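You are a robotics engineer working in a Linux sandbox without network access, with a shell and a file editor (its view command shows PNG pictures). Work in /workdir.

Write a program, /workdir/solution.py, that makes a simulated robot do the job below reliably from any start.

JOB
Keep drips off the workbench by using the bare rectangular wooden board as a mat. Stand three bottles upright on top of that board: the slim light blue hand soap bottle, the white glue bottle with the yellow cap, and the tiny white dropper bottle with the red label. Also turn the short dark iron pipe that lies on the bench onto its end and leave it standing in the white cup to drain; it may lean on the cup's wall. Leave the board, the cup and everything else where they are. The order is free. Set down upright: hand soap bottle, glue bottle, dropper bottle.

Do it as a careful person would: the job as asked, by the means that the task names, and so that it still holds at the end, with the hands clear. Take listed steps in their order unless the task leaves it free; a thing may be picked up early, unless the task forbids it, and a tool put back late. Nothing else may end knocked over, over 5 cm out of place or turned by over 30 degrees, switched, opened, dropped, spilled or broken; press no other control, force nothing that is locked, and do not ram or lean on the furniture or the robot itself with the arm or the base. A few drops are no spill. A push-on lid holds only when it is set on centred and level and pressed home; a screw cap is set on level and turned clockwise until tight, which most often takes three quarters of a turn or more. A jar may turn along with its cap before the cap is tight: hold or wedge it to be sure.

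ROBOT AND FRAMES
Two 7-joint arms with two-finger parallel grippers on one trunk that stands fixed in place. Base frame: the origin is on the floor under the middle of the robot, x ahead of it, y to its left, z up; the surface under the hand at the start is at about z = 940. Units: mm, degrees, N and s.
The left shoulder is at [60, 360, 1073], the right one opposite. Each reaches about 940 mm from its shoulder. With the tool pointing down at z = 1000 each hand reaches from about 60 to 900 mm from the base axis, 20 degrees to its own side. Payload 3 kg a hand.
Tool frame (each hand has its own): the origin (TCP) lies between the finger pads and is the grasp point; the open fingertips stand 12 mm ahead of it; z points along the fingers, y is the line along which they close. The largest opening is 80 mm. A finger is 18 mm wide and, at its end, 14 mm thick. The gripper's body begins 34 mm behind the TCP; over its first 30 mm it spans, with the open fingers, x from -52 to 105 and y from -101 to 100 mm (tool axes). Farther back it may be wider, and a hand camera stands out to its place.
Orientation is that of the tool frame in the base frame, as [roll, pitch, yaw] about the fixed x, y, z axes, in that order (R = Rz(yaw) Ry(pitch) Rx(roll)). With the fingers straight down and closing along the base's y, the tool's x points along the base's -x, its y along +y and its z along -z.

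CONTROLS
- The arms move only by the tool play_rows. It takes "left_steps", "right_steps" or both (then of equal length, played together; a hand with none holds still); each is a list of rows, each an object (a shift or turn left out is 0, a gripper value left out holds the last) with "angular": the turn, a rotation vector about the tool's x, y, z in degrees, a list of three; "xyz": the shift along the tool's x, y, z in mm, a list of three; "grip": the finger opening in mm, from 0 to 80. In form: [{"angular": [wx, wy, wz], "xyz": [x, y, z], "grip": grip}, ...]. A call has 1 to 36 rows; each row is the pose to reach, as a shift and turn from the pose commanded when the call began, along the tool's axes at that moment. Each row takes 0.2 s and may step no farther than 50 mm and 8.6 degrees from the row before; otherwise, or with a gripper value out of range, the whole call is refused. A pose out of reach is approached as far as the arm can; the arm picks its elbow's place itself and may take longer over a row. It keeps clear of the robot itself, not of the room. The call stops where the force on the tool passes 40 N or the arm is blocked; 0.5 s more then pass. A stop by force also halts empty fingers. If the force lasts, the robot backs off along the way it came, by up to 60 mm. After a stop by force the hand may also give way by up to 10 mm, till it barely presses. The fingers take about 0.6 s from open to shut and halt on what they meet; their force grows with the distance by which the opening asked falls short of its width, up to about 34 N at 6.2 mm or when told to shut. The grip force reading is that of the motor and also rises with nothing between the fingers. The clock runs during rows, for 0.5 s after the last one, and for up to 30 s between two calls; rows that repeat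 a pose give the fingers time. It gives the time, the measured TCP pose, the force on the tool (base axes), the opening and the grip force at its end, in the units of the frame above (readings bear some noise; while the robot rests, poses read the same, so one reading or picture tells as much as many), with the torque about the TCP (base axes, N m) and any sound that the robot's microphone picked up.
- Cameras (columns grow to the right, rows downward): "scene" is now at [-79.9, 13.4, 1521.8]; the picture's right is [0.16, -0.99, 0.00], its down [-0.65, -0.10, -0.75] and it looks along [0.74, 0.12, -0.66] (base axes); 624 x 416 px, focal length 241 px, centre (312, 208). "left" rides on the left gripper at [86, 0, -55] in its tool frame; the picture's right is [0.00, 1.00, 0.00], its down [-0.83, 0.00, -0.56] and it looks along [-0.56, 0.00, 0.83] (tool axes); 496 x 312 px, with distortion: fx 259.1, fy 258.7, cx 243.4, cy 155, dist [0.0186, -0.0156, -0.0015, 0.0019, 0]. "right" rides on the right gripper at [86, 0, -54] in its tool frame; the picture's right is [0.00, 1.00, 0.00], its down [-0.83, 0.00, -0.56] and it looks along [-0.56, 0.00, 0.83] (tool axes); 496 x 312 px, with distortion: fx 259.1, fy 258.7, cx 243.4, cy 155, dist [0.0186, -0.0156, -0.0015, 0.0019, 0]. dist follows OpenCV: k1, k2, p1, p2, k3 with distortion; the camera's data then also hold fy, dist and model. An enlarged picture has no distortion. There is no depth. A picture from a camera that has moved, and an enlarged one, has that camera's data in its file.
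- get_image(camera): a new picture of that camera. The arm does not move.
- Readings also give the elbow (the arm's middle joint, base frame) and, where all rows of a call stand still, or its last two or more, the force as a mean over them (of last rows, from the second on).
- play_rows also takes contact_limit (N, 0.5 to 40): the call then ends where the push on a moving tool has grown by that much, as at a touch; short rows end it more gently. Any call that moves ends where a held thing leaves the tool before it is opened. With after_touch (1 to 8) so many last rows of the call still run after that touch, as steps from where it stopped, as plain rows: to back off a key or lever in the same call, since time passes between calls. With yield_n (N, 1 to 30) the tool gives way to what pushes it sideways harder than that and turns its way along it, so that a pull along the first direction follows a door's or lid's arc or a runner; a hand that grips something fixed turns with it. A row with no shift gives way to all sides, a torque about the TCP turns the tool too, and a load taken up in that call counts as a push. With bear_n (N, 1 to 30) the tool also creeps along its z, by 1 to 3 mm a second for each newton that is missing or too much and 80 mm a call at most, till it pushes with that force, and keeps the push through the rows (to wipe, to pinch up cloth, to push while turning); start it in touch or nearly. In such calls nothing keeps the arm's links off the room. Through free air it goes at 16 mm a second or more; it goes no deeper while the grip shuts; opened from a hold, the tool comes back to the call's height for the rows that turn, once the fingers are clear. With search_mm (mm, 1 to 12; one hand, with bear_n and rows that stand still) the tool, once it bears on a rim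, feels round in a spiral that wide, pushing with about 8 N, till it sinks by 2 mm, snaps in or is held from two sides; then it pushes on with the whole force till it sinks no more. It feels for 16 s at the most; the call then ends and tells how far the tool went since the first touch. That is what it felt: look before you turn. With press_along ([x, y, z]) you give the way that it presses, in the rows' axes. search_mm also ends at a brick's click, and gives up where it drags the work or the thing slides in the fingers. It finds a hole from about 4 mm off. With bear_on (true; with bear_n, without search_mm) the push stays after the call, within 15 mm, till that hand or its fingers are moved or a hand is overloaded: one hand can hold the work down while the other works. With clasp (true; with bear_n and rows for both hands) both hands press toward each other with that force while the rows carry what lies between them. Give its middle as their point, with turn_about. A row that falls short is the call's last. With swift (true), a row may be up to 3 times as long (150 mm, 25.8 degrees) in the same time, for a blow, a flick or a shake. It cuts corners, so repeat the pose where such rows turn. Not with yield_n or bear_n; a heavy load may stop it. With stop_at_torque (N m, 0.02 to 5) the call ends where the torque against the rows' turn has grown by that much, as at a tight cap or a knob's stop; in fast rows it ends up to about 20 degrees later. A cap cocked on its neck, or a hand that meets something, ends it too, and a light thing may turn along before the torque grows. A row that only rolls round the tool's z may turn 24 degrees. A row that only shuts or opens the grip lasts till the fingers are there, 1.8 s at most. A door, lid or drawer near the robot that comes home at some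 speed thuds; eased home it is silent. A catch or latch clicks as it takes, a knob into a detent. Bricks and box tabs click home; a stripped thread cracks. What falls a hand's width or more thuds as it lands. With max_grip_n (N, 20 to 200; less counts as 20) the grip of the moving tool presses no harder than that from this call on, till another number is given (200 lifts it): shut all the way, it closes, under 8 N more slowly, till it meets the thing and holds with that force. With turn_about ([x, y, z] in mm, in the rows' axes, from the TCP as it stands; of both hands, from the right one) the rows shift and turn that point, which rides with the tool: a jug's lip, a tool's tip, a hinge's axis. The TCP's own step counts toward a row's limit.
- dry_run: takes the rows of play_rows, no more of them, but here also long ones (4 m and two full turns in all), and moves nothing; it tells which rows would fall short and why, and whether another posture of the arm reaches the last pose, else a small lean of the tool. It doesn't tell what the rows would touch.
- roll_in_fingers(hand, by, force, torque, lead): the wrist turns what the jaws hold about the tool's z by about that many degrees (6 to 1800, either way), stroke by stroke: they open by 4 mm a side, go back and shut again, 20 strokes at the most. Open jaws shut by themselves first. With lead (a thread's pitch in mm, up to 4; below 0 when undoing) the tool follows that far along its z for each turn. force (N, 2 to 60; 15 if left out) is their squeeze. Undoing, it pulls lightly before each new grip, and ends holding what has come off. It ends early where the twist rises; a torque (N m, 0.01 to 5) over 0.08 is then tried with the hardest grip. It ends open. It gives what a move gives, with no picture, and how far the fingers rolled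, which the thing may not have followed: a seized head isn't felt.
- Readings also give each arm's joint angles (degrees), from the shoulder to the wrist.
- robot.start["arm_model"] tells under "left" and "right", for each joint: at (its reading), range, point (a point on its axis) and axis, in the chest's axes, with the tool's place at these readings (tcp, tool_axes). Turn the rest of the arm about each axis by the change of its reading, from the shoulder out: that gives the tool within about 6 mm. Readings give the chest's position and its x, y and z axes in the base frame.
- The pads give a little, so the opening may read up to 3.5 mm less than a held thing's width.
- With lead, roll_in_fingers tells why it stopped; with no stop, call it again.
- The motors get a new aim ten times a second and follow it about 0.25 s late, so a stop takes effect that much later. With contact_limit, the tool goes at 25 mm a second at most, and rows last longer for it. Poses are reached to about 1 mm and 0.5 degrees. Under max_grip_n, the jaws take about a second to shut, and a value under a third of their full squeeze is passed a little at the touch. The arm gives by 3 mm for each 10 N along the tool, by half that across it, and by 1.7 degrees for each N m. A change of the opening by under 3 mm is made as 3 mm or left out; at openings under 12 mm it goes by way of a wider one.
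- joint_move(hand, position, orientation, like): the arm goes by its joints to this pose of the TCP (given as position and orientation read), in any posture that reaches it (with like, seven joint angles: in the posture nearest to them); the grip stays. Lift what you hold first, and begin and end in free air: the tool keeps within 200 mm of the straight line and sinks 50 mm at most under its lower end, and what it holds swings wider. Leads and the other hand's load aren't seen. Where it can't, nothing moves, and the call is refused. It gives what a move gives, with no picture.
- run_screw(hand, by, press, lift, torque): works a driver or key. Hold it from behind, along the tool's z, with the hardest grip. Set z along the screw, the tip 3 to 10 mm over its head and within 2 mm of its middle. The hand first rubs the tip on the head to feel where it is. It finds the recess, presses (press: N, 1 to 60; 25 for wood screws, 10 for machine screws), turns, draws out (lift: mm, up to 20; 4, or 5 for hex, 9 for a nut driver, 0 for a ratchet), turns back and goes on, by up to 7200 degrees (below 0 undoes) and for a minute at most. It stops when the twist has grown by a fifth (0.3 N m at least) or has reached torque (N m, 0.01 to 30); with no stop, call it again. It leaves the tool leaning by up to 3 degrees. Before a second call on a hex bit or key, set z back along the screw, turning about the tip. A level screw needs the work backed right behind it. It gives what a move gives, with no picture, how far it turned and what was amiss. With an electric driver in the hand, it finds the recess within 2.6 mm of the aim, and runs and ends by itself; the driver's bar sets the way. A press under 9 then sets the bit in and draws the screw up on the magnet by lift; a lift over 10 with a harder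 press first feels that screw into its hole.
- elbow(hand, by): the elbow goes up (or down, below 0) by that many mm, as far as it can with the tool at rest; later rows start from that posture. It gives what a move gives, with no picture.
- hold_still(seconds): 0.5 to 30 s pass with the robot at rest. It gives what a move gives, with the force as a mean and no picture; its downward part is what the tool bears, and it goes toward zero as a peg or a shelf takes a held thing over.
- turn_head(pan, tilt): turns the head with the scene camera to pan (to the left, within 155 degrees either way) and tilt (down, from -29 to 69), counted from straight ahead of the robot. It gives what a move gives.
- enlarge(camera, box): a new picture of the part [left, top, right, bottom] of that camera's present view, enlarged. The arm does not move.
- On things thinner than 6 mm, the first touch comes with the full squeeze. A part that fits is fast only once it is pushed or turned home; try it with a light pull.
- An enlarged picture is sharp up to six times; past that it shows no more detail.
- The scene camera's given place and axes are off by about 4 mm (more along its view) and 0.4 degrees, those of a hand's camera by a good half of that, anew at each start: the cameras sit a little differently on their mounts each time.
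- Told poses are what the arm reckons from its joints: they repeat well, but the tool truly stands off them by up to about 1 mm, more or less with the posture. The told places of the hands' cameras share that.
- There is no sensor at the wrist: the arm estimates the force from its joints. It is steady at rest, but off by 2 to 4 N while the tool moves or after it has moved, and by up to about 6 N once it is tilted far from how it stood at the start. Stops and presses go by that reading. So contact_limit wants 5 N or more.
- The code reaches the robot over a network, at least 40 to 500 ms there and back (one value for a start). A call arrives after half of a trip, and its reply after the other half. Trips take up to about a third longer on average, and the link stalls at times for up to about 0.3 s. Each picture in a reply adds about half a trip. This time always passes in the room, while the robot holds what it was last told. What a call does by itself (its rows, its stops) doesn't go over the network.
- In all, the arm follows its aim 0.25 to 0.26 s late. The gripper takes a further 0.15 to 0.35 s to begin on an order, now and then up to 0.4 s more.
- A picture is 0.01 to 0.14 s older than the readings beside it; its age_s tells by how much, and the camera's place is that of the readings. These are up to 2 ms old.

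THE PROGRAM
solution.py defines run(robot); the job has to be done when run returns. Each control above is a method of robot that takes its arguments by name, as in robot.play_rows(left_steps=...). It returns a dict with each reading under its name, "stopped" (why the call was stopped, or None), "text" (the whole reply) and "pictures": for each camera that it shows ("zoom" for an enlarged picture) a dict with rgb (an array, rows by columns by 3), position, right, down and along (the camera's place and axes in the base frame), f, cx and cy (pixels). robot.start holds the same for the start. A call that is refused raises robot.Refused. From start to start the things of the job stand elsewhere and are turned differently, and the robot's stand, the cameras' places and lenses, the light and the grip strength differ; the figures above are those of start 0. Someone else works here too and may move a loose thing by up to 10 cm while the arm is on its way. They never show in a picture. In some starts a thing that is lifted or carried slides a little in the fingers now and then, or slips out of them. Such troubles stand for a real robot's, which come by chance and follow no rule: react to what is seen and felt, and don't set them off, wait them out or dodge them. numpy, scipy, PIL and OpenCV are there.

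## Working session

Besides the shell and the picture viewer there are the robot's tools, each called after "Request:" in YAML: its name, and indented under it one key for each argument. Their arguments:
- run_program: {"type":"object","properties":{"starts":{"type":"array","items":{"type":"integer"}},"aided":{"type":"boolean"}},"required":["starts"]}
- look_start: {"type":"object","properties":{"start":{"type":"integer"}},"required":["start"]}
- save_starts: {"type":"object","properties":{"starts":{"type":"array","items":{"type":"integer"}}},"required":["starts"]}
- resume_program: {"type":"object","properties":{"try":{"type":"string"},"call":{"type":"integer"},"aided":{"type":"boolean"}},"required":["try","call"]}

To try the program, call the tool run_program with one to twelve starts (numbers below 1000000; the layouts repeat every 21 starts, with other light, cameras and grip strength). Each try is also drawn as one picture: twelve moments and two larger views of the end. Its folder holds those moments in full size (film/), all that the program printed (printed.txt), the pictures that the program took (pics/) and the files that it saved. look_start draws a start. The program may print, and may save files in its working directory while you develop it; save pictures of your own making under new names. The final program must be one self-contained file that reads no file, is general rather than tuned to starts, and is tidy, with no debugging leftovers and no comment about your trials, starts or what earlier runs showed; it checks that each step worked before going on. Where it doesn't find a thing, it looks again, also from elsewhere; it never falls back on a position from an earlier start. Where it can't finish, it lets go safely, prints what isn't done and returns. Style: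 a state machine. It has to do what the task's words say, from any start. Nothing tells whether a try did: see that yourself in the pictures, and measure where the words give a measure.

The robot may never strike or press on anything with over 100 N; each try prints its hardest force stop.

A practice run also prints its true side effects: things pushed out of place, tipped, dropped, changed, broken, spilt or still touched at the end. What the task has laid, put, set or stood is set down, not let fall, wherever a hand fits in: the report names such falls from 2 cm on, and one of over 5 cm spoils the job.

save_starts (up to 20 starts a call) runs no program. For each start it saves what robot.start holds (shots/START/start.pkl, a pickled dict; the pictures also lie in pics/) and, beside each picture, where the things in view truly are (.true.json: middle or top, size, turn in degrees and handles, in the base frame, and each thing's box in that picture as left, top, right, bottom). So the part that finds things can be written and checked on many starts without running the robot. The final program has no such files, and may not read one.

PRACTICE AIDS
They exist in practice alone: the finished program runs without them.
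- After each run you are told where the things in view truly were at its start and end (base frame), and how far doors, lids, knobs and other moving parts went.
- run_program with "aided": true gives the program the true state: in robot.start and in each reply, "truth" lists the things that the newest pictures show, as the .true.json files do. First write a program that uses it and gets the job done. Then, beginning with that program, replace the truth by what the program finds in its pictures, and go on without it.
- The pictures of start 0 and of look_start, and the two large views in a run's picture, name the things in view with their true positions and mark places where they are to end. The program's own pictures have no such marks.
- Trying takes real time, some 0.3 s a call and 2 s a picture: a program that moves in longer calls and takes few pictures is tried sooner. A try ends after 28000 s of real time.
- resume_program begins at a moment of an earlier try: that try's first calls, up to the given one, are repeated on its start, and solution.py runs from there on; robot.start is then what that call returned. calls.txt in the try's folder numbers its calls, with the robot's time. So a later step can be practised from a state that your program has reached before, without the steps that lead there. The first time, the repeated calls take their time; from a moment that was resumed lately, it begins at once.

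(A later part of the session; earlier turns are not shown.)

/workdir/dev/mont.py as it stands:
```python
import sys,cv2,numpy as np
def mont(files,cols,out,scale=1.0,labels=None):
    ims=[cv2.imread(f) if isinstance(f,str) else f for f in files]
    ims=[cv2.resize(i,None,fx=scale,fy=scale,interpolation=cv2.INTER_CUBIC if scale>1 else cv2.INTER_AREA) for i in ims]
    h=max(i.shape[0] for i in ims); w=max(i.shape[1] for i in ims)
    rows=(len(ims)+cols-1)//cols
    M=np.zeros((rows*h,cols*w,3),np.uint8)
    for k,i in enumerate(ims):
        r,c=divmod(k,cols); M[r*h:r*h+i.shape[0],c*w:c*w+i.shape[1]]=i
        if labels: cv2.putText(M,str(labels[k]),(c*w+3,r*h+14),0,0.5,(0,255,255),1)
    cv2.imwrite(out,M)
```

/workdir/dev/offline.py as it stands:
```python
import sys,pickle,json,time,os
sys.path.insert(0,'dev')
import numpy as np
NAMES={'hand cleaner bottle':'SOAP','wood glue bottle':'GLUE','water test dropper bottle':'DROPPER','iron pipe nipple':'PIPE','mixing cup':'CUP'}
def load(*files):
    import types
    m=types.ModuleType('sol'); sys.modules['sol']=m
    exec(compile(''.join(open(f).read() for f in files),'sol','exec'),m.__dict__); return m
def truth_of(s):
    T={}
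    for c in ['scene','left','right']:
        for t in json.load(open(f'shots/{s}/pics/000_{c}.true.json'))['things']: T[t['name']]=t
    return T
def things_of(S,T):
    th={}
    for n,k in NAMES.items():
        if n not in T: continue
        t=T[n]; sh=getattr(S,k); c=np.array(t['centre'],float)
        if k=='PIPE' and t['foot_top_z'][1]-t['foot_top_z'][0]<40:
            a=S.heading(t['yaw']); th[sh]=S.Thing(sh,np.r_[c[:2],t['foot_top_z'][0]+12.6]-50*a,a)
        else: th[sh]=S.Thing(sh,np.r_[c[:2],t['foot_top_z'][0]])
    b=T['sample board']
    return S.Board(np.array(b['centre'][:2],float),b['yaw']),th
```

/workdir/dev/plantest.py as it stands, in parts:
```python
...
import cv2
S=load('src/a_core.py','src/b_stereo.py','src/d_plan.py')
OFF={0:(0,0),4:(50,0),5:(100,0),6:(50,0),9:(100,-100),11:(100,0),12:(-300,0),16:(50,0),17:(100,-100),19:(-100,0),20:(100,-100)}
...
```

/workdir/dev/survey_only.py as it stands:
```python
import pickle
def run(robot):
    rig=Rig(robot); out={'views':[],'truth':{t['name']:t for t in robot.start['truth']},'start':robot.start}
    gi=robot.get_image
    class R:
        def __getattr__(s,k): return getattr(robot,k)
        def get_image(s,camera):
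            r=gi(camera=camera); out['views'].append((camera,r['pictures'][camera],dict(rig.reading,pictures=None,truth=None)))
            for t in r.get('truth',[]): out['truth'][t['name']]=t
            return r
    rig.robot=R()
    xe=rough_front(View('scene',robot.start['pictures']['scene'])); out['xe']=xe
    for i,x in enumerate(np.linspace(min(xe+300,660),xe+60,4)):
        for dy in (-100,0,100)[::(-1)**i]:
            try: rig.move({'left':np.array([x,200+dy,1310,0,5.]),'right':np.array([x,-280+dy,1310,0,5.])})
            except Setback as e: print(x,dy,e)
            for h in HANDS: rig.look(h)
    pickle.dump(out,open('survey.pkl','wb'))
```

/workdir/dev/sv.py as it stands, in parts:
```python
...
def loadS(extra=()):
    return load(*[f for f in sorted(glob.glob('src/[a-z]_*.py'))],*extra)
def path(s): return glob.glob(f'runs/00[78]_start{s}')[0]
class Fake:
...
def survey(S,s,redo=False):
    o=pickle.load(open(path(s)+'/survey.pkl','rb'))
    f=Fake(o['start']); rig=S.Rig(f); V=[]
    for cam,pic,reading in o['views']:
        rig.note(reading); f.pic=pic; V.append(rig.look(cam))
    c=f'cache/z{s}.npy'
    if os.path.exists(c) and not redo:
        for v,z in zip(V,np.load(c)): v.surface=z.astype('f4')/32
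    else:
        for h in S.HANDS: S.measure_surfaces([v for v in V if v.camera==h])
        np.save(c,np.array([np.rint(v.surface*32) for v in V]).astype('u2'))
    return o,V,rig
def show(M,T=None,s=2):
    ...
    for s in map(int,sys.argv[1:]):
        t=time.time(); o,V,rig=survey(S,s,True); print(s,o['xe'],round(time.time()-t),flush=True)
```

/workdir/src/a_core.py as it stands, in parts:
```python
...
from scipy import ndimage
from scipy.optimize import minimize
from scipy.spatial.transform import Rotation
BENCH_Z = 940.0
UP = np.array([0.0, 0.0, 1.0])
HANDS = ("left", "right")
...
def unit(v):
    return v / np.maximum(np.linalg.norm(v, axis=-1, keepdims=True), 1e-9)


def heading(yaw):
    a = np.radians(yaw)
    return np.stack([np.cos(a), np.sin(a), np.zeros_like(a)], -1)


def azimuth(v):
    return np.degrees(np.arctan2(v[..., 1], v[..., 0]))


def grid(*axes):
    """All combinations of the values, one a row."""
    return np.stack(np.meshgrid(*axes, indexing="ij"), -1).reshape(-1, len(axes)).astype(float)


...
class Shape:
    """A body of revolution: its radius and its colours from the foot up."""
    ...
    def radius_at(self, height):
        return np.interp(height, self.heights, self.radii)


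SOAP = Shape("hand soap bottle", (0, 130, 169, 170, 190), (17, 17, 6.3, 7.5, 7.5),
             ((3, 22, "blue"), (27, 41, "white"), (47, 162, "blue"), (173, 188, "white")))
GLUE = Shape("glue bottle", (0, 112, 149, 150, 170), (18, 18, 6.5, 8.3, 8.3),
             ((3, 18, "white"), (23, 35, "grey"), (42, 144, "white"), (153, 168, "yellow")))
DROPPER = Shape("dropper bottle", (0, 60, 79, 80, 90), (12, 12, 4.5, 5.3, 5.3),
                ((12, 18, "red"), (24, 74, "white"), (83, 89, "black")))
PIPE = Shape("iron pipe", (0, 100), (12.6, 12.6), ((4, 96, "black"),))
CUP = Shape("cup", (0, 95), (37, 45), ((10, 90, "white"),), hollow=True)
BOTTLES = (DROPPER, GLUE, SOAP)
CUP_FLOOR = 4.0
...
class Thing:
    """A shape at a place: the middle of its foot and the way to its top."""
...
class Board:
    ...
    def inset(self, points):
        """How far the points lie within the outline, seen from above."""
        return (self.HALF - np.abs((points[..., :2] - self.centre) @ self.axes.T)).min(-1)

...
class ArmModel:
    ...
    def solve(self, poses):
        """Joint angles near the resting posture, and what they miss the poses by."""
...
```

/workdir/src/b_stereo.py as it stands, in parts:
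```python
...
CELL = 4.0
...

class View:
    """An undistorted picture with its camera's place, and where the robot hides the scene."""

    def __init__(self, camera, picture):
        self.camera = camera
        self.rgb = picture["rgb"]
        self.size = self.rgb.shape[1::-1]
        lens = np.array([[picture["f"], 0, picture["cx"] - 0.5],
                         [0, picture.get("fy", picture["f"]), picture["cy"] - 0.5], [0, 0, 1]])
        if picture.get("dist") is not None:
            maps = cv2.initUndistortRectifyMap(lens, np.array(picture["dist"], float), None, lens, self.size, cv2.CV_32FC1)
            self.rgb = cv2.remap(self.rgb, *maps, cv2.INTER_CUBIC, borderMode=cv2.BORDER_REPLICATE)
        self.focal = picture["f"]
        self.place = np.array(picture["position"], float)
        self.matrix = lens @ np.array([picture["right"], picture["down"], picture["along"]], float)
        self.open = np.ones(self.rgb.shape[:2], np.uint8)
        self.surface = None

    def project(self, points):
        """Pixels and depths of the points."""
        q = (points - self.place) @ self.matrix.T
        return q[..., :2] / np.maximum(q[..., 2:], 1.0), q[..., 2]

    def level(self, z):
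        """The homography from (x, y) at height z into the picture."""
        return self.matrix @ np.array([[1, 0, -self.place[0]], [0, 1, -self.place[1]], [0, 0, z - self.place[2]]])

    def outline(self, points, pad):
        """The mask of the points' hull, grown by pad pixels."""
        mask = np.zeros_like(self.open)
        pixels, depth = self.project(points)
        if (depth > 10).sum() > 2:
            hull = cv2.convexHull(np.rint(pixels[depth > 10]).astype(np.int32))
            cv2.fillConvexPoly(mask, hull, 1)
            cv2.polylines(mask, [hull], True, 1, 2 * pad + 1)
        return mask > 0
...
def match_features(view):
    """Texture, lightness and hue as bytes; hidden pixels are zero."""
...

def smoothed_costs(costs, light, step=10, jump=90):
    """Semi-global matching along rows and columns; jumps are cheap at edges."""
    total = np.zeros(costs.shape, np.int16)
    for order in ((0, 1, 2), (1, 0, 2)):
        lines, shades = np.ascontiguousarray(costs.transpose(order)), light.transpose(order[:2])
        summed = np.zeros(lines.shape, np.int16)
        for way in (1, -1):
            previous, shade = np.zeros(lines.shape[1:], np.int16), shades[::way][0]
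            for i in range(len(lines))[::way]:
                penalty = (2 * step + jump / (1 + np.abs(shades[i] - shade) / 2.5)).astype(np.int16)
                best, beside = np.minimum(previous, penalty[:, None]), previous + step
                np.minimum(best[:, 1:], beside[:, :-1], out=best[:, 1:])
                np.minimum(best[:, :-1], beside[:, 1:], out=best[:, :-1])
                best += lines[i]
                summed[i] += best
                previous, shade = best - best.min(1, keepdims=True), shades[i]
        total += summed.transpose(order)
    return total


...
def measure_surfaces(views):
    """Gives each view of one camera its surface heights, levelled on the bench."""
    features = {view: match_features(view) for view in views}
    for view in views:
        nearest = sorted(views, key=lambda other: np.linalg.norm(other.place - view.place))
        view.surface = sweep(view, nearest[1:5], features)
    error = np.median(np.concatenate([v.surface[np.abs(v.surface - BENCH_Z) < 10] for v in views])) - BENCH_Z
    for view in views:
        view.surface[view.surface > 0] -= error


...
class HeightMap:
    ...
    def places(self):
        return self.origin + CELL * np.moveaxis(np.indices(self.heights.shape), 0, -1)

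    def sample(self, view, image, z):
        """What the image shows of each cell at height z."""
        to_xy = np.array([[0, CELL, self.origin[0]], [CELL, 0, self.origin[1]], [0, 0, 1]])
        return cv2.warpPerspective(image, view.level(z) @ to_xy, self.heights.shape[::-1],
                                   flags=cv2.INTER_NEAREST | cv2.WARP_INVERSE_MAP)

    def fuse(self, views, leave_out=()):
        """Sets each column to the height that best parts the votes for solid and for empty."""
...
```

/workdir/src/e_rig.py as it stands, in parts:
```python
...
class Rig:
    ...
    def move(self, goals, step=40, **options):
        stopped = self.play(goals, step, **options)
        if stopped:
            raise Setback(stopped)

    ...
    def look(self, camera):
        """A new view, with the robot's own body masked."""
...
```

View /workdir/dev/m1.png

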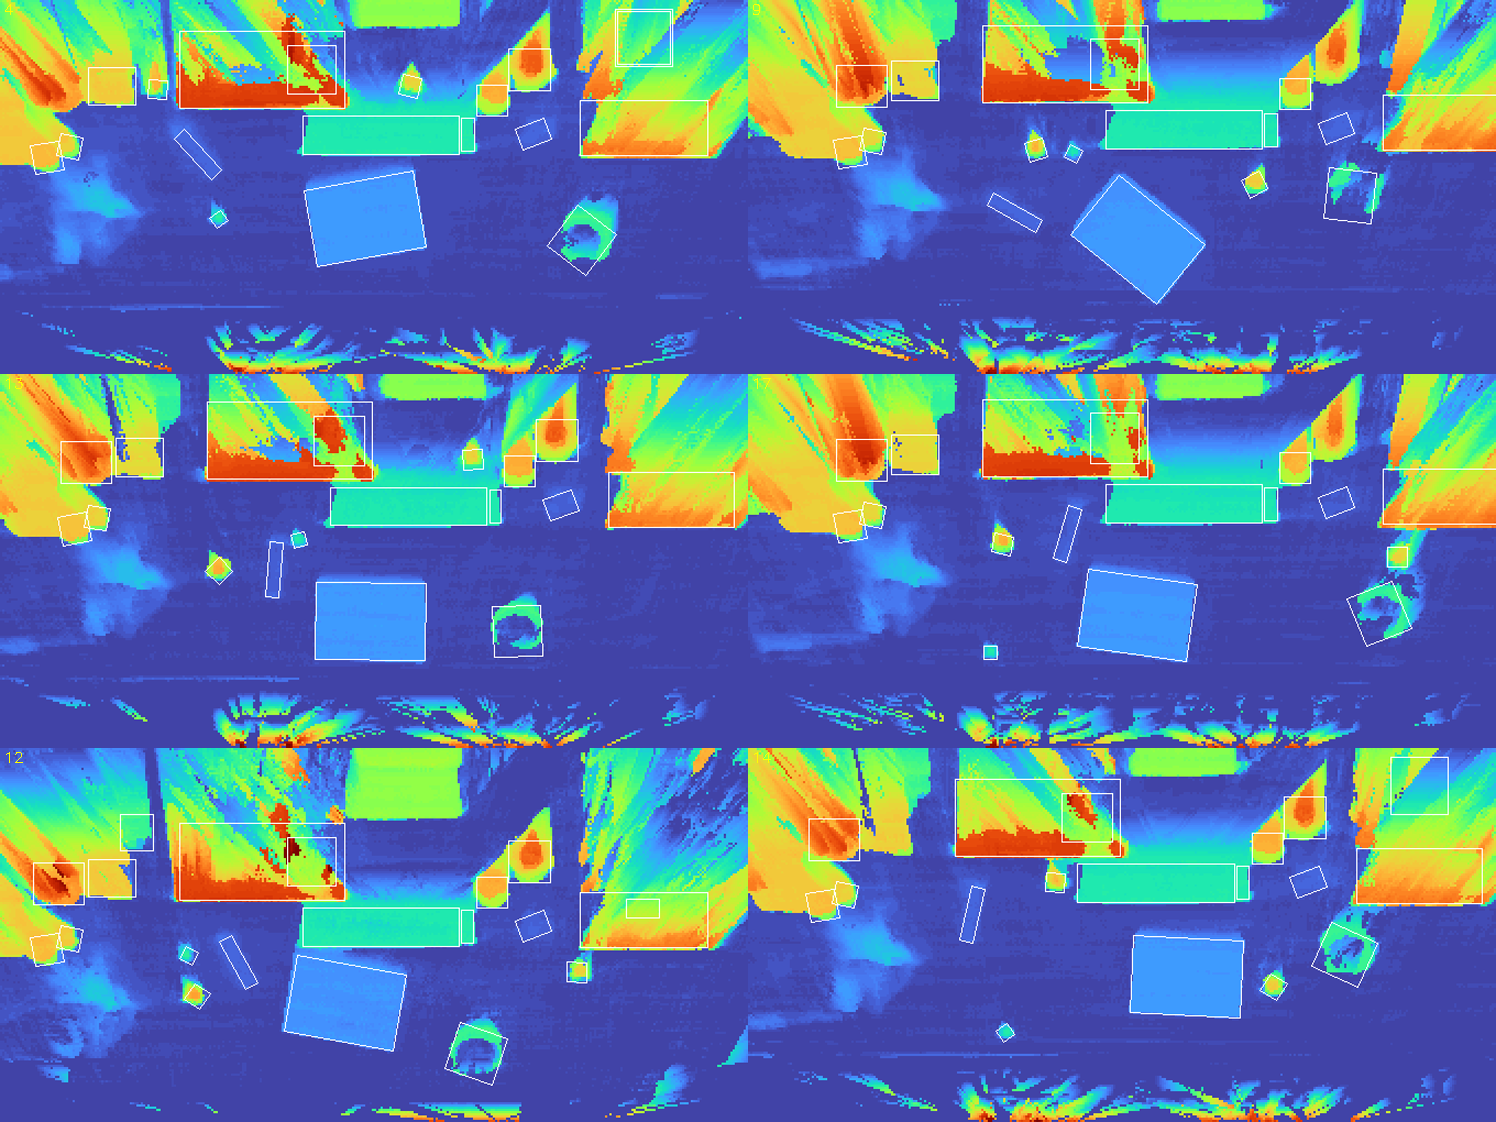

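```bash
cd /workdir; python3 - <<'E'
import re
p='src/a_core.py'; s=open(p).read()
a=s.index('SOAP = Shape('); b=s.index('BOTTLES = ')
s=s[:a]+'''SOAP = Shape("hand soap bottle", (0, 130, 169, 170, 190), (17, 17, 6.3, 7.5, 7.5),
             ((0, 24, "blue"), (24, 43, "white"), (43, 169, "blue"), (169, 190, "white")))
GLUE = Shape("glue bottle", (0, 112, 149, 150, 170), (18, 18, 6.5, 8.3, 8.3),
             ((0, 20, "white"), (20, 37, "grey"), (37, 150, "white"), (150, 170, "yellow")))
DROPPER = Shape("dropper bottle", (0, 60, 79, 80, 90), (12, 12, 4.5, 5.3, 5.3),
                ((0, 10, "white"), (10, 19, "red"), (19, 80, "white"), (80, 90, "black")))
PIPE = Shape("iron pipe", (0, 100), (12.6, 12.6), ((0, 50, "black"), (50, 100, "black")))
CUP = Shape("cup", (0, 95), (37, 45), ((0, 48, "white"), (48, 95, "white")), hollow=True)
'''+s[b:]
open(p,'w').write(s)
p='src/b_stereo.py'; s=open(p).read()
s=s.replace('''        self.surface = None
''','''        self.surface = np.zeros(self.open.shape, np.float32)
        self.colours = {}
''')
open(p,'w').write(s)
E
cat > src/c_find.py <<'E'
# ------------------------------------------------------------- finding things

# Tones are the logarithms of lightness, of red over green and of green over blue.
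WOOD_TONE = np.array([0.0, 0.11, 0.26], np.float32)
TONE_BLUR = np.array([0.3, 0.05, 0.08], np.float32)
COLOURS = {
    "white": ((-0.75, -0.06, -0.10), (9, 0.12, 0.14)),
    "grey": ((-9, -0.06, -0.10), (-0.3, 0.12, 0.17)),
    "black": ((-9, -0.08, -0.14), (-0.4, 0.14, 0.16)),
    "blue": ((-0.9, -0.32, -0.40), (9, -0.04, -0.06)),
    "red": ((-1.3, 0.19, -0.15), (9, 9, 0.22)),
    "yellow": ((-0.9, 0.02, 0.60), (9, 0.35, 9)),
}


def tones(view):
    rgb = cv2.GaussianBlur(view.rgb.astype(np.float32), (0, 0), 0.6) + 10
    return np.log(np.dstack([rgb.mean(-1), rgb[..., 0] / rgb[..., 1], rgb[..., 1] / rgb[..., 2]]))


def colour_cast(views):
    """How one camera tints the bench's wood."""
    return np.median(np.concatenate([tones(v)[np.abs(v.surface - BENCH_Z) < 5] for v in views]), 0) - WOOD_TONE


def sort_colours(view, cast):
    """Gives the view a map for each colour, with the light measured on the wood in it."""
    tone = tones(view) - cast
    wood = (np.abs(tone - WOOD_TONE)[..., 1:] < TONE_BLUR[1:]).all(-1) & (view.open > 0)
    if wood.mean() > 0.02:
        tone[..., 0] -= np.percentile(tone[wood, 0], 60)
    for name, (low, high) in COLOURS.items():
        within = (np.minimum(tone - np.float32(low), np.float32(high) - tone) / TONE_BLUR).min(-1)
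        view.colours[name] = np.dstack([np.clip(within + 0.5, 0, 1), view.open, view.surface])


@functools.cache
def probes(shape, gap):
    """For each band, points that must show its colour and points just outside that must not.

    Their coordinates are: along the axis, toward the camera, sideways, and toward the rim in the outline.
    """
    bands = []
    for low, high, colour in shape.bands:
        inner, outer = [], []
        for height in np.linspace(low, high, max(5, int((high - low) / 14)))[1:-1]:
            radius = shape.radius_at(height)
            edge = max(radius - gap, radius / 3)
            front = np.sqrt(radius ** 2 - edge ** 2)
            inner += [(height, radius, 0, 0), (height, front, edge, 0), (height, front, -edge, 0)]
            outer += [(height, front, radius + gap, 0), (height, front, -radius - gap, 0)]
        for end, way in ((0, -1), (shape.length, 1)):
            for cos, sin, _ in heading(np.array([-55.0, -20, 20, 55])) if end in (low, high) else ():
                for points, out in ((inner, -0.7 * gap), (outer, 0.7 * gap)):
                    radius = shape.radius_at(end) + out
                    points.append((end + way * out, 0, radius * sin, -way * radius * cos))
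        bands.append((colour, np.array(inner + outer, np.float32), len(inner)))
    return bands


def likeness(shape, feet, axes, views, gap):
    """How well the views show the shape at each of the places, from 0 to 1."""
    bands = probes(shape, gap)
    sums = np.zeros((len(bands), 4, len(feet)))
    for view in views:
        sight = unit(view.place - feet - axes * shape.length / 2)
        side = np.cross(axes, sight)
        weight = np.linalg.norm(side, axis=1)
        front = np.cross(unit(side), axes)
        basis = np.stack([axes, front, unit(side), front * np.sign((axes * sight).sum(1, keepdims=True))], 1)
        for total, (colour, local, count) in zip(sums, bands):
            points = feet[:, None] + local @ basis
            pixels = view.project(points)[0].astype(np.float32)
            shown, seen, surface = np.moveaxis(cv2.remap(view.colours[colour], pixels, None, cv2.INTER_LINEAR), -1, 0)
            seen = (seen > 0.99) & (surface < points[..., 2] + 25)
            total += weight * [part[:, span].mean(1) for span in (np.s_[:count], np.s_[count:]) for part in (shown * seen, seen)]
    prior = 0.03 * len(views)
    inside, outside = sums[:, 0] / (sums[:, 1] + prior), (sums[:, 2] + prior / 2) / (sums[:, 3] + prior)
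    shares = np.sqrt([high - low for low, high, _ in shape.bands])
    return shares @ (inside * (1 - 0.8 * outside)) / shares.sum()


def placed(shape, middles, yaws, lying):
    """Feet and axes of the shape with these middles."""
    axes = heading(yaws) if lying else np.tile(UP, (len(middles), 1))
    return middles - axes * shape.length / 2, axes


def refined(thing, views, reach):
    """The likeness and the thing at its best fit within reach of where it is thought to be."""
    shape, lying = thing.shape, not thing.upright
    best = np.r_[thing.middle, azimuth(thing.axis)]
    steps = np.linspace(-1, 1, 5)
    for gap, span in ((3.0, reach), (2.0, reach / 3), (2.0, reach / 8)):
        trials = best + span * grid(steps, steps, [0], steps if lying else [0])
        scores = likeness(shape, *placed(shape, trials[:, :3], trials[:, 3], lying), views, gap)
        best = trials[scores.argmax()]
    feet, axes = placed(shape, best[None, :3], best[None, 3], lying)
    return scores.max(), Thing(shape, feet[0], axes[0])


def sightings(shape, lying, views, relief, board):
    """The few places where the bench looks most like the shape, each with its likeness."""
    xy = relief.places()
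    ground = np.where(board.inset(xy) > 0, Board.TOP, BENCH_Z)
    extent = 2 * shape.radius if lying else shape.length
    rise = (ndimage.maximum_filter(relief.heights, int(1.5 * shape.radius / CELL)) - ground) / extent
    possible = (rise > 0.3) & (relief.heights < ground + extent + 30) & (np.indices(ground.shape).sum(0) % 2 == 0)
    middles = np.dstack([xy, ground + extent / 2])
    colour = max(shape.bands, key=lambda band: band[1] - band[0])[2]
    votes = np.zeros((3,) + ground.shape)
    for view, z in itertools.product(views, (BENCH_Z, Board.TOP)):
        votes += np.moveaxis(relief.sample(view, view.colours[colour], z + extent / 2), -1, 0) * (ground == z)
    middles = middles[possible & (votes[0] > 0.3 * votes[1]) & (votes[1] > 1)]
    yaws = np.arange(0, 180 if shape is PIPE else 360, 15.0) if lying else np.zeros(1)
    if not len(middles):
        return []
    scores = np.array([likeness(shape, *placed(shape, middles, np.full(len(middles), yaw), lying), views[::2], 5.0) for yaw in yaws])
    found = []
    for _ in range(3):
        turn, index = np.unravel_index(scores.argmax(), scores.shape)
        feet, axes = placed(shape, middles[[index]], yaws[[turn]], lying)
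        found.append(refined(Thing(shape, feet[0], axes[0]), views, 6))
        scores[:, np.linalg.norm(middles - middles[index], axis=1) < 40] = -1
    return found


def board_relief_fit(board, relief):
    pass


E
cat > dev/findtest.py <<'E'
import sys; sys.path.insert(0,'dev')
from sv import *
S=loadS(); np.set_printoptions(precision=1,suppress=True)
for s in map(int,sys.argv[1:]):
    o,V,rig=survey(S,s); b,th=things_of(S,o['truth'])
    for h in S.HANDS:
        vs=[v for v in V if v.camera==h]; c=S.colour_cast(vs)
        for v in vs: S.sort_colours(v,c)
    V=sorted(V,key=lambda v:v.camera)
    M=S.HeightMap(np.array([o['xe'],-700.]),np.zeros((170,340),'f4')); M.fuse(V)
    out=f'{s:2d}'; t=time.time()
    for sh,tr in th.items():
        F=sorted([f for ly in ((False,True) if sh is not S.CUP else (False,)) for f in S.sightings(sh,ly,V,M,b)],key=lambda f:-f[0])
        good=[f for f in F if np.linalg.norm(f[1].middle-tr.middle)<12]; bad=[f for f in F if np.linalg.norm(f[1].middle-tr.middle)>=12]
        e=good[0][1].middle-tr.middle if good else [0,0]
        out+=f' |{sh.name[:4]} '+(f'{good[0][0]:.2f} {e[0]:4.1f},{e[1]:4.1f}' if good else 'MISS')
        if good and sh is S.PIPE: out+=f' a{(S.azimuth(good[0][1].axis)-S.azimuth(tr.axis)+90)%180-90:4.1f}'
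        out+=f' ({bad[0][0]:.2f}{"U" if bad[0][1].upright else "L"})' if bad else ' (--)'
    print(out,f'{time.time()-t:.0f}s',flush=True)
E
export OMP_NUM_THREADS=1 OPENBLAS_NUM_THREADS=1; (python3 dev/findtest.py $(seq 0 2 20) > /tmp/a.txt &  python3 dev/findtest.py $(seq 1 2 19) >/tmp/b.txt; wait); sort -n /tmp/a.txt /tmp/b.txt
```

```text
 0 |hand 0.55 -1.0,-3.0 (0.24U) |glue 0.46 -0.6,-0.6 (0.36L) |drop 0.50 -1.6,-1.6 (0.41L) |iron 0.71  0.6, 0.0 a 0.6 (0.51L) |cup 0.55 -0.6,-1.4 (0.35U) 8s
 1 |hand 0.62 -1.0, 0.6 (0.20L) |glue 0.58  2.0,-2.0 (0.35L) |drop 0.51 -1.6, 0.0 (0.41L) |iron 0.59  0.0, 2.0 a-1.0 (0.49L) |cup 0.52  0.4,-2.0 (0.38U) 9s
 2 |hand 0.58  2.0, 4.0 (0.17U) |glue 0.46 -3.4, 5.0 (0.36L) |drop 0.39 -4.8, 8.6 (0.39L) |iron 0.61  4.6, 3.2 a-0.4 (0.49L) |cup 0.66 -1.0, 5.6 (0.40U) 10s
 3 |hand 0.64  2.0, 3.6 (0.18L) |glue 0.57  1.4, 0.6 (0.35L) |drop 0.47  2.4, 3.4 (0.43L) |iron 0.65  2.4, 1.4 a 1.0 (0.55L) |cup 0.66  2.0, 1.0 (0.33U) 10s
 4 |hand 0.55  1.6, 3.0 (0.29U) |glue 0.48 -0.2, 0.0 (0.38L) |drop 0.52  0.4, 1.4 (0.42L) |iron 0.56  3.0, 5.0 a 2.0 (0.50L) |cup 0.60 -2.0,-1.4 (0.36U) 10s
 5 |hand 0.63  3.0, 1.0 (0.23U) |glue 0.62  3.6,-0.4 (0.38L) |drop 0.49  1.2,-0.6 (0.43L) |iron 0.73  4.6, 0.6 a-1.0 (0.52L) |cup MISS (0.40U) 12s
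 6 |hand 0.59 -2.0,-1.6 (0.19U) |glue 0.55 -1.4,-0.6 (0.37L) |drop 0.44 -3.0,-2.0 (0.41L) |iron 0.55 -3.4, 0.0 a-0.6 (0.53L) |cup 0.64 -0.8,-0.6 (0.38U) 8s
 7 |hand 0.50  3.6,-2.0 (0.22L) |glue 0.63  1.6,-0.4 (0.36L) |drop 0.40 -1.0, 1.4 (0.42L) |iron 0.56  1.6,-4.4 a 2.0 (0.48L) |cup 0.59  2.4, 0.6 (0.39U) 9s
 8 |hand 0.62 -1.0,-3.4 (0.19L) |glue 0.55 -0.4,-2.4 (0.35L) |drop 0.48 -4.4,-2.4 (0.42L) |iron 0.58 -2.6, 0.0 a 0.4 (0.50L) |cup 0.60 -1.0,-1.0 (0.36U) 9s
 9 |hand 0.57 -3.6, 0.4 (0.24U) |glue 0.61  0.4, 0.4 (0.37L) |drop 0.53 -2.0, 1.0 (0.38L) |iron 0.60  2.0, 0.4 a-0.8 (0.56L) |cup 0.62 -0.8,-1.6 (0.36U) 10s
10 |hand 0.59 -2.0, 2.4 (0.19L) |glue 0.51  0.2,-3.6 (0.36L) |drop 0.49  1.6, 1.0 (0.41L) |iron 0.74 -1.4, 1.6 a 0.0 (0.46U) |cup MISS (0.37U) 9s
11 |hand 0.52 -1.0, 1.0 (0.19U) |glue 0.62  0.0, 1.4 (0.40L) |drop 0.56 -3.4, 0.6 (0.42L) |iron 0.55 -6.6, 1.6 a-1.0 (0.53L) |cup 0.61  1.0, 0.6 (0.38U) 10s
12 |hand 0.54  2.4, 6.6 (0.19U) |glue 0.56  0.0,-2.4 (0.33L) |drop MISS (0.40L) |iron 0.61  0.4, 5.0 a 0.4 (0.43U) |cup 0.41  0.0, 2.6 (0.41U) 9s
13 |hand 0.58  0.4, 0.4 (0.18U) |glue 0.46 -4.4, 3.6 (0.35L) |drop 0.42 -1.0, 1.0 (0.41L) |iron 0.58 -3.0, 2.6 a 0.4 (0.49L) |cup 0.62 -1.4, 3.4 (0.38U) 9s
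14 |hand 0.55 -3.0,-1.0 (0.23U) |glue 0.57  1.6, 2.6 (0.34L) |drop 0.46  0.0,-1.0 (0.42L) |iron 0.56 -2.0, 0.6 a 0.0 (0.47U) |cup 0.61  2.0, 2.4 (0.34U) 9s
15 |hand 0.63 -0.6,-0.6 (0.19U) |glue 0.64  5.6, 1.4 (0.36L) |drop 0.45  1.0,-2.0 (0.41L) |iron 0.63 -0.6,-1.8 a 0.0 (0.46U) |cup 0.57  5.6, 1.6 (0.42U) 10s
16 |hand 0.61  0.4, 1.4 (0.26U) |glue 0.61  1.0,-1.4 (0.39L) |drop 0.51 -3.0, 1.6 (0.43L) |iron 0.64 -1.0, 1.0 a-0.4 (0.52L) |cup 0.58  0.4,-4.0 (0.39U) 9s
17 |hand 0.60 -3.6, 0.8 (0.20L) |glue 0.51 -6.0, 4.4 (0.35L) |drop 0.43 -0.6, 1.0 (0.40U) |iron 0.53 -6.6, 2.0 a 0.6 (0.52L) |cup 0.65 -3.6, 2.6 (0.36U) 10s
18 |hand 0.61  2.8, 1.4 (0.18U) |glue 0.62  4.6,-1.6 (0.36L) |drop 0.59  2.4, 1.6 (0.39L) |iron 0.65  4.8, 2.6 a 0.4 (0.47U) |cup 0.57  4.4, 0.0 (0.37U) 9s
19 |hand 0.56 -2.4, 2.0 (0.20U) |glue 0.57 -0.4, 0.6 (0.33L) |drop 0.46 -2.4, 0.6 (0.39L) |iron 0.55 -1.8, 3.0 a 0.2 (0.46U) |cup 0.60  0.4, 1.4 (0.43U) 8s
20 |hand 0.45 -7.0,-1.0 (0.24U) |glue 0.56 -2.6, 0.0 (0.36L) |drop 0.41 -2.6, 4.4 (0.39L) |iron 0.63  2.0,-2.0 a-1.0 (0.45U) |cup 0.49 -4.4, 1.0 (0.36U) 10s
```

```bash
cd /workdir; python3 - <<'E'
p='src/b_stereo.py'; s=open(p).read()
a=s.index('class View:'); b=s.index('    def project(self, points):')
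s=s[:a]+'''class View:
    """An undistorted picture with its camera's place, and where the robot hides the scene."""

    def __init__(self, camera, picture):
        self.camera = camera
        self.rgb = picture["rgb"]
        self.size = self.rgb.shape[1::-1]
        self.lens = np.array([[picture["f"], 0, picture["cx"] - 0.5],
                              [0, picture.get("fy", picture["f"]), picture["cy"] - 0.5], [0, 0, 1]])
        if picture.get("dist") is not None:
            maps = cv2.initUndistortRectifyMap(self.lens, np.array(picture["dist"], float), None, self.lens, self.size, cv2.CV_32FC1)
            self.rgb = cv2.remap(self.rgb, *maps, cv2.INTER_CUBIC, borderMode=cv2.BORDER_REPLICATE)
        self.told = np.array([picture[key] for key in ("position", "right", "down", "along")], float)
        self.mount(np.zeros(6))
        self.open = np.ones(self.rgb.shape[:2], np.uint8)
        self.surface = np.zeros(self.open.shape, np.float32)
        self.colours = {}

    def mount(self, error):
        """Corrects the camera's told place by a shift and a turn in its own axes."""
        self.place = self.told[0] + error[:3] @ self.told[1:]
        self.matrix = self.lens @ Rotation.from_rotvec(error[3:], degrees=True).as_matrix() @ self.told[1:]

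    def sample(self, image, points):
        """What the image holds at a table of points; zero outside it."""
        return cv2.remap(image, self.project(points)[0].astype(np.float32), None, cv2.INTER_LINEAR)

'''+s[b:]
s=s.replace('''def smoothed_costs(''','''def mounting_error(views, front):
    """The error of one camera's mount that makes its views of the bench agree best."""
    middle = np.mean([view.place[1] for view in views])
    points = grid(front + np.arange(60, 400, 4.0), middle + np.arange(-320, 320, 4.0), [BENCH_Z]).reshape(85, 160, 3)
    textures = [match_features(view)[..., 0].astype(np.float32) - 128 for view in views]
    scale = np.array([2.5, 2.5, 2.5, 0.25, 0.25, 0.25])

    def differences(error, images, seen):
        for view in views:
            view.mount(error * scale)
        samples = np.array([view.sample(image, points) for view, image in zip(views, images)])
        return (samples - (samples * seen).sum(0) / np.maximum(seen.sum(0), 1)) * seen

    error = np.zeros(6)
    for blur in (1.5, 0.8, 0.5):
        images = [cv2.GaussianBlur(texture, (0, 0), blur) for texture in textures]
        seen = np.array([view.sample(cv2.erode(view.open, np.ones((15, 15)), borderValue=0), points) for view in views])
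        spread = cv2.blur((differences(error, images, seen) ** 2).sum(0) / np.maximum(seen.sum(0) - 1, 1), (5, 5))
        shared = seen.sum(0) >= 4
        flat = shared & (spread < np.percentile(spread[shared], 50))
        error = least_squares(lambda e: np.r_[differences(e, images, seen)[:, flat].ravel(), 10 * e], error + 0.01, max_nfev=12,
                              jac=lambda e: np.transpose([np.r_[(differences(e + d, images, seen) - differences(e - d, images, seen))[:, flat].ravel(), 20 * d] / 0.4 for d in 0.2 * np.eye(6)])).x
    return error * scale


def smoothed_costs(''')
open(p,'w').write(s)
p='src/a_core.py'; s=open(p).read()
s=s.replace('import minimize','import least_squares'); open(p,'w').write(s)
p='dev/survey_only.py'; s=open(p).read()
s=s.replace("    pickle.dump(","""    for yaw in (-50,50):
        rig.move({'left':np.array([xe+150,200,1310,yaw,0.]),'right':np.array([xe+150,-280,1310,yaw,0.])})
        for h in HANDS: rig.look(h)
    pickle.dump(""")
open(p,'w').write(s)
E
cat src/a_core.py src/b_stereo.py src/e_rig.py dev/survey_only.py > solution.py; python3 -c "import solution"
```

```text
(no output)
```

Request:
run_program:
  starts: [2,12,17,18,20]
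  aided: true

```text
start 2: the program ran to its end; ended at 28 s after 43 calls; force stops 0; side effects: none; picture: runs/009_start2/film.png
truly, at the start (base frame, mm): hand cleaner bottle middle [812.0, 250.0, 1035.0], turned -141.0 degrees; sample board middle [719.0, -79.0, 959.0], turned 89.0 degrees; wood glue bottle middle [608.0, -138.0, 1025.0], turned 52.0 degrees; water test dropper bottle middle [753.0, 81.0, 985.0], turned 174.0 degrees; iron pipe nipple middle [672.0, 214.0, 953.0], turned -117.0 degrees; mixing cup middle [709.0, -371.0, 988.0], turned -36.0 degrees
truly, at the end (base frame, mm): hand cleaner bottle middle [812.0, 250.0, 1035.0], turned -141.0 degrees; sample board middle [719.0, -79.0, 959.0], turned 89.0 degrees; wood glue bottle middle [608.0, -138.0, 1025.0], turned 52.0 degrees; water test dropper bottle middle [753.0, 81.0, 985.0], turned 174.0 degrees; iron pipe nipple middle [672.0, 214.0, 953.0], turned -117.0 degrees; mixing cup middle [709.0, -371.0, 988.0], turned -36.0 degrees; fuse pack middle [851.0, -243.0, 982.0], turned -90.0 degrees; primer spray can middle [915.0, -288.0, 1035.0], turned -90.0 degrees; green tape roll middle [970.0, 40.0, 1199.0], turned -90.0 degrees; shop rag middle [714.0, 434.0, 960.0], its own corners [[648.0, 512.0, 943.0], [635.0, 406.0, 947.0], [715.0, 327.0, 947.0], [781.0, 483.0, 943.0]], 39% lying open; torch gas knob middle [904.0, 493.0, 1225.0], turned to 0.0 degrees (shut 0.0, open 120.0)
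truly, parts that move: torch gas knob turns from 0 (shut) to 120 (open) degrees: 0 at the start, 0 to 0 on the way, 0 at the end

start 12: the program ran to its end; ended at 53 s after 43 calls; force stops 0; side effects: none; picture: runs/009_start12/film.png
truly, at the start (base frame, mm): hand cleaner bottle middle [375.0, 298.0, 1035.0], turned -124.0 degrees; sample board middle [363.0, 29.0, 959.0], turned -100.0 degrees; wood glue bottle middle [419.0, -392.0, 1025.0], turned 88.0 degrees; water test dropper bottle middle [449.0, 313.0, 985.0], turned -120.0 degrees; iron pipe nipple middle [437.0, 223.0, 953.0], turned -151.0 degrees; mixing cup middle [271.0, -209.0, 988.0], turned -109.0 degrees; green tape roll middle [620.0, 90.0, 1199.0], turned -90.0 degrees; spa filter box middle [620.0, 180.0, 1057.0], turned -90.0 degrees; torch igniter button middle [561.0, 542.0, 1270.0], slid to -0.0 (shut 0.0, open 4.0); torch gas knob middle [554.0, 542.0, 1225.0], turned to 0.0 degrees (shut 0.0, open 120.0); water heater cord middle [796.0, 127.0, 1312.0]; primer spray can middle [565.0, -238.0, 1035.0], turned -90.0 degrees; laser level middle [590.0, 453.0, 1025.0], turned -90.0 degrees; level mount middle [673.0, 407.0, 990.0], turned -90.0 degrees; propane torch middle [580.0, 550.0, 1186.0], turned -90.0 degrees; drain auger box middle [501.0, -36.0, 982.0], turned -90.0 degrees
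truly, at the end (base frame, mm): hand cleaner bottle middle [375.0, 298.0, 1035.0], turned -124.0 degrees; sample board middle [363.0, 29.0, 959.0], turned -100.0 degrees; wood glue bottle middle [419.0, -392.0, 1025.0], turned 88.0 degrees; water test dropper bottle middle [449.0, 313.0, 985.0], turned -120.0 degrees; iron pipe nipple middle [437.0, 223.0, 953.0], turned -151.0 degrees; mixing cup middle [271.0, -209.0, 988.0], turned -109.0 degrees; green tape roll middle [620.0, 90.0, 1199.0], turned -90.0 degrees; primer spray can middle [565.0, -238.0, 1035.0], turned -90.0 degrees; fuse pack middle [501.0, -193.0, 982.0], turned -90.0 degrees; spa filter box middle [620.0, 180.0, 1057.0], turned -90.0 degrees; iron tee middle [503.0, -313.0, 951.0], turned -70.0 degrees; fire starter box middle [514.0, -514.0, 1045.0], turned -90.0 degrees; linseed oil bottle middle [620.0, -306.0, 1050.0], turned -90.0 degrees; drain auger box middle [501.0, -36.0, 982.0], turned -90.0 degrees
truly, parts that move: torch igniter button slides from 0 (shut) to 4 (open) mm: -0 at the start, -0 to -0 on the way, -0 at the end; torch gas knob turns from 0 (shut) to 120 (open) degrees: 0 at the start, 0 to 0 on the way, 0 at the end; heater cold valve turns from 0 (shut) to 90 (open) degrees: 90 at the start, 90 to 90 on the way, 90 at the end; heater hot valve turns from 0 (shut) to 90 (open) degrees: 90 at the start, 90 to 90 on the way, 90 at the end

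start 17: the program ran to its end; ended at 27 s after 43 calls; force stops 0; side effects: none; picture: runs/009_start17/film.png
truly, at the start (base frame, mm): hand cleaner bottle middle [827.0, 194.0, 1035.0], turned -12.0 degrees; sample board middle [698.0, -51.0, 959.0], turned -98.0 degrees; wood glue bottle middle [804.0, -524.0, 1025.0], turned 90.0 degrees; water test dropper bottle middle [631.0, 216.0, 985.0], turned 0.0 degrees; iron pipe nipple middle [846.0, 76.0, 953.0], turned 163.0 degrees; mixing cup middle [701.0, -491.0, 988.0], turned 22.0 degrees; shop rag middle [764.0, 384.0, 960.0], its own corners [[698.0, 462.0, 943.0], [685.0, 356.0, 947.0], [765.0, 277.0, 947.0], [831.0, 432.0, 943.0]], 39% lying open
truly, at the end (base frame, mm): hand cleaner bottle middle [827.0, 194.0, 1035.0], turned -12.0 degrees; sample board middle [698.0, -51.0, 959.0], turned -98.0 degrees; wood glue bottle middle [804.0, -524.0, 1025.0], turned 90.0 degrees; water test dropper bottle middle [631.0, 216.0, 985.0], turned 0.0 degrees; iron pipe nipple middle [846.0, 76.0, 953.0], turned 163.0 degrees; mixing cup middle [701.0, -491.0, 988.0], turned 22.0 degrees; shop rag middle [764.0, 384.0, 960.0], its own corners [[698.0, 462.0, 943.0], [685.0, 356.0, 947.0], [765.0, 277.0, 947.0], [831.0, 432.0, 943.0]], 39% lying open; fuse pack middle [901.0, -294.0, 982.0], turned -90.0 degrees
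truly, parts that move: torch gas knob turns from 0 (shut) to 120 (open) degrees: 0 at the start, 0 to 0 on the way, 0 at the end

start 18: the program ran to its end; ended at 38 s after 43 calls; force stops 0; side effects: none; picture: runs/009_start18/film.png
truly, at the start (base frame, mm): hand cleaner bottle middle [713.0, 265.0, 1035.0], turned 79.0 degrees; sample board middle [660.0, -78.0, 959.0], turned -128.0 degrees; wood glue bottle middle [774.0, -408.0, 1025.0], turned -95.0 degrees; water test dropper bottle middle [767.0, 170.0, 985.0], turned 89.0 degrees; iron pipe nipple middle [616.0, 119.0, 953.0], turned -16.0 degrees; mixing cup middle [653.0, -267.0, 988.0], turned 171.0 degrees; fuse pack middle [851.0, -244.0, 982.0], turned -90.0 degrees; primer spray can middle [915.0, -288.0, 1035.0], turned -90.0 degrees; drain auger box middle [851.0, -86.0, 982.0], turned -90.0 degrees; shop rag middle [714.0, 434.0, 960.0], its own corners [[648.0, 512.0, 943.0], [635.0, 406.0, 947.0], [715.0, 327.0, 947.0], [781.0, 482.0, 943.0]], 39% lying open; iron tee middle [853.0, -363.0, 951.0], turned -70.0 degrees
truly, at the end (base frame, mm): hand cleaner bottle middle [713.0, 265.0, 1035.0], turned 79.0 degrees; sample board middle [660.0, -78.0, 959.0], turned -128.0 degrees; wood glue bottle middle [774.0, -408.0, 1025.0], turned -95.0 degrees; water test dropper bottle middle [767.0, 170.0, 985.0], turned 89.0 degrees; iron pipe nipple middle [616.0, 119.0, 953.0], turned -16.0 degrees; mixing cup middle [653.0, -267.0, 988.0], turned 171.0 degrees; fuse pack middle [851.0, -244.0, 982.0], turned -90.0 degrees; primer spray can middle [915.0, -288.0, 1035.0], turned -90.0 degrees; green tape roll middle [970.0, 40.0, 1199.0], turned -90.0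 degrees; shop rag middle [714.0, 434.0, 960.0], its own corners [[648.0, 512.0, 943.0], [635.0, 406.0, 947.0], [715.0, 327.0, 947.0], [781.0, 482.0, 943.0]], 39% lying open
truly, parts that move: torch gas knob turns from 0 (shut) to 120 (open) degrees: 0 at the start, 0 to 0 on the way, 0 at the end

start 20: the program ran to its end; ended at 32 s after 43 calls; force stops 0; side effects: none; picture: runs/009_start20/film.png
truly, at the start (base frame, mm): hand cleaner bottle middle [849.0, 162.0, 1035.0], turned -148.0 degrees; sample board middle [719.0, -119.0, 959.0], turned -23.0 degrees; wood glue bottle middle [759.0, -330.0, 1025.0], turned 86.0 degrees; water test dropper bottle middle [855.0, 40.0, 985.0], turned 159.0 degrees; iron pipe nipple middle [657.0, 113.0, 953.0], turned 152.0 degrees; mixing cup middle [649.0, -283.0, 988.0], turned -87.0 degrees
truly, at the end (base frame, mm): hand cleaner bottle middle [849.0, 162.0, 1035.0], turned -148.0 degrees; sample board middle [719.0, -119.0, 959.0], turned -23.0 degrees; wood glue bottle middle [759.0, -330.0, 1025.0], turned 86.0 degrees; water test dropper bottle middle [855.0, 40.0, 985.0], turned 159.0 degrees; iron pipe nipple middle [657.0, 113.0, 953.0], turned 152.0 degrees; mixing cup middle [649.0, -283.0, 988.0], turned -87.0 degrees; shop rag middle [764.0, 384.0, 960.0], its own corners [[698.0, 462.0, 943.0], [685.0, 356.0, 947.0], [765.0, 277.0, 947.0], [831.0, 433.0, 943.0]], 39% lying open; fuse pack middle [901.0, -293.0, 982.0], turned -90.0 degrees
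truly, parts that move: torch gas knob turns from 0 (shut) to 120 (open) degrees: 0 at the start, 0 to 0 on the way, 0 at the end
```

```bash
cd /workdir; python3 - <<'E'
p='src/b_stereo.py'; s=open(p).read()
a=s.index('def mounting_error('); b=s.index('def smoothed_costs(')
s=s[:a]+'''def mounting_error(views, front):
    """The error of one camera's mount that makes its views of the bench's grain agree best."""
    middle = np.mean([view.place[1] for view in views])
    points = grid(front + np.arange(60, 420, 3.0), middle + np.arange(-330, 330, 3.0), [BENCH_Z]).reshape(120, 220, 3)
    textures = [match_features(view)[..., 0].astype(np.float32) for view in views]
    seen = np.array([view.sample(cv2.erode(view.open, np.ones((19, 19)), borderValue=0), points) for view in views])
    count = np.maximum(seen.sum(0), 1)
    usual = np.array([2.5, 2.5, 2.5, 0.25, 0.25, 0.25])

    def differences(error, images):
        for view in views:
            view.mount(error * usual)
        samples = np.array([view.sample(image, points) for view, image in zip(views, images)])
        return (samples - (samples * seen).sum(0) / count) * seen

    error = np.zeros(6)
    for blur in np.repeat([1.6, 1.0, 0.6], 5):
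        images = [cv2.GaussianBlur(texture, (0, 0), blur) for texture in textures]
        residual = differences(error, images)
        spread = cv2.blur((residual ** 2).sum(0) / np.maximum(count - 1, 1), (7, 7))
        flat = (count >= 4) & (spread < np.median(spread[count >= 4]))
        slopes = np.array([(differences(error + step, images) - differences(error - step, images))[:, flat].ravel() / 0.4
                           for step in 0.2 * np.eye(6)])
        prior = 20 * spread[flat].mean()
        error -= np.linalg.solve(slopes @ slopes.T + prior * np.eye(6), slopes @ residual[:, flat].ravel() + prior * error)
    return error * usual


'''+s[b:]
open(p,'w').write(s)
p='src/a_core.py'; s=open(p).read()
s=s.replace('from scipy.optimize import least_squares\n',''); open(p,'w').write(s)
p='dev/sv.py'; s=open(p).read()
s=s.replace("def path(s): return glob.glob(f'runs/00[78]_start{s}')[0]","def path(s): return sorted(glob.glob(f'runs/00[789]_start{s}'))[-1]")
s=s.replace('''    c=f'cache/z{s}.npy'
    if os.path.exists(c) and not redo:
        for v,z in zip(V,np.load(c)): v.surface=z.astype('f4')/32
    else:
        for h in S.HANDS: S.measure_surfaces([v for v in V if v.camera==h])
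        np.save(c,np.array([np.rint(v.surface*32) for v in V]).astype('u2'))
''','''    c=f'cache/z{s}.pkl'
    if os.path.exists(c) and not redo:
        E,Z=pickle.load(open(c,'rb')); V=V[:24]
        for v,z in zip(V,Z): v.surface=z.astype('f4')/32; v.mount(E[v.camera])
    else:
        E={h:S.mounting_error([v for v in V if v.camera==h],o['xe']+70) for h in S.HANDS}; V=V[:24]
        for v in V: v.mount(E[v.camera])
        for h in S.HANDS: S.measure_surfaces([v for v in V if v.camera==h])
        pickle.dump((E,np.array([np.rint(v.surface*32) for v in V]).astype('u2')),open(c,'wb'))
    o['E']=E
''').replace("print(s,o['xe'],round(time.time()-t),flush=True)","print(s,o['E']['left'].round(2),o['E']['right'].round(2),round(time.time()-t),flush=True)")
open(p,'w').write(s)
E
sed -i 's/^    error = np.median(np.concatenate(\[v.surface\[np.abs(v.surface - BENCH_Z) < 10\] for v in views\])) - BENCH_Z$/&; print(round(error,1),end=" ")/' src/b_stereo.py
rm cache/*; export OMP_NUM_THREADS=1 OPENBLAS_NUM_THREADS=1; ( (python3 dev/sv.py 2 12 17; python3 dev/findtest.py 2 12 17) > /tmp/a.txt &  (python3 dev/sv.py 18 20; python3 dev/findtest.py 18 20) >/tmp/b.txt; wait); cat /tmp/a.txt /tmp/b.txt
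```

```text
0.6 -1.7 2 [-0.7   1.13 -3.91 -0.24  0.14 -0.05] [-0.47  1.63  1.23 -0.14  0.37 -0.13] 21
-1.8 -1.0 12 [-0.57 -2.94 -0.08  0.22  0.23  0.26] [ 2.44  1.78  5.32 -0.39  0.16 -0.  ] 21
-0.3 0.0 17 [ 0.29 -0.8   2.32  0.14  0.1   0.05] [-3.71  2.69  0.85 -0.   -0.05  0.13] 20
 2 |hand 0.60  0.8, 2.0 (0.22U) |glue 0.50 -0.6, 3.0 (0.36L) |drop 0.47 -2.0, 3.4 (0.40L) |iron 0.66  2.4, 2.0 a-1.0 (0.48U) |cup 0.67 -0.4, 2.4 (0.38U) 9s
12 |hand 0.52  0.6, 4.4 (0.20U) |glue 0.59  0.4,-0.4 (0.33L) |drop MISS (0.40L) |iron 0.58 -1.4, 2.0 a 0.4 (0.51L) |cup MISS (0.38U) 8s
17 |hand 0.62 -0.6,-0.4 (0.18L) |glue 0.52 -2.0, 0.8 (0.34L) |drop 0.45  0.4, 0.0 (0.39U) |iron 0.50 -5.4, 0.2 a 1.4 (0.54L) |cup 0.64  0.0,-1.4 (0.36U) 10s
1.0 -0.8 18 [-0.07  0.36 -3.48 -0.24  0.11  0.07] [-0.34 -1.77  2.07 -0.2  -0.1  -0.03] 21
0.9 -1.1 20 [ 2.23 -2.11  4.75 -0.09 -0.08 -0.1 ] [ 1.6   0.53  5.55 -0.05  0.25  0.08] 21
18 |hand 0.63  0.2, 0.6 (0.19U) |glue 0.64  2.0,-0.4 (0.36L) |drop 0.60 -0.4, 0.6 (0.40L) |iron 0.66  1.4, 0.6 a 0.0 (0.53L) |cup 0.63  1.0,-0.4 (0.34U) 9s
20 |hand 0.60 -1.6, 1.0 (0.19L) |glue 0.58 -1.0, 0.4 (0.35L) |drop 0.60 -2.4, 0.6 (0.38L) |iron 0.67  1.0, 2.0 a-0.4 (0.49U) |cup 0.59 -1.6, 0.4 (0.36U) 9s
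```

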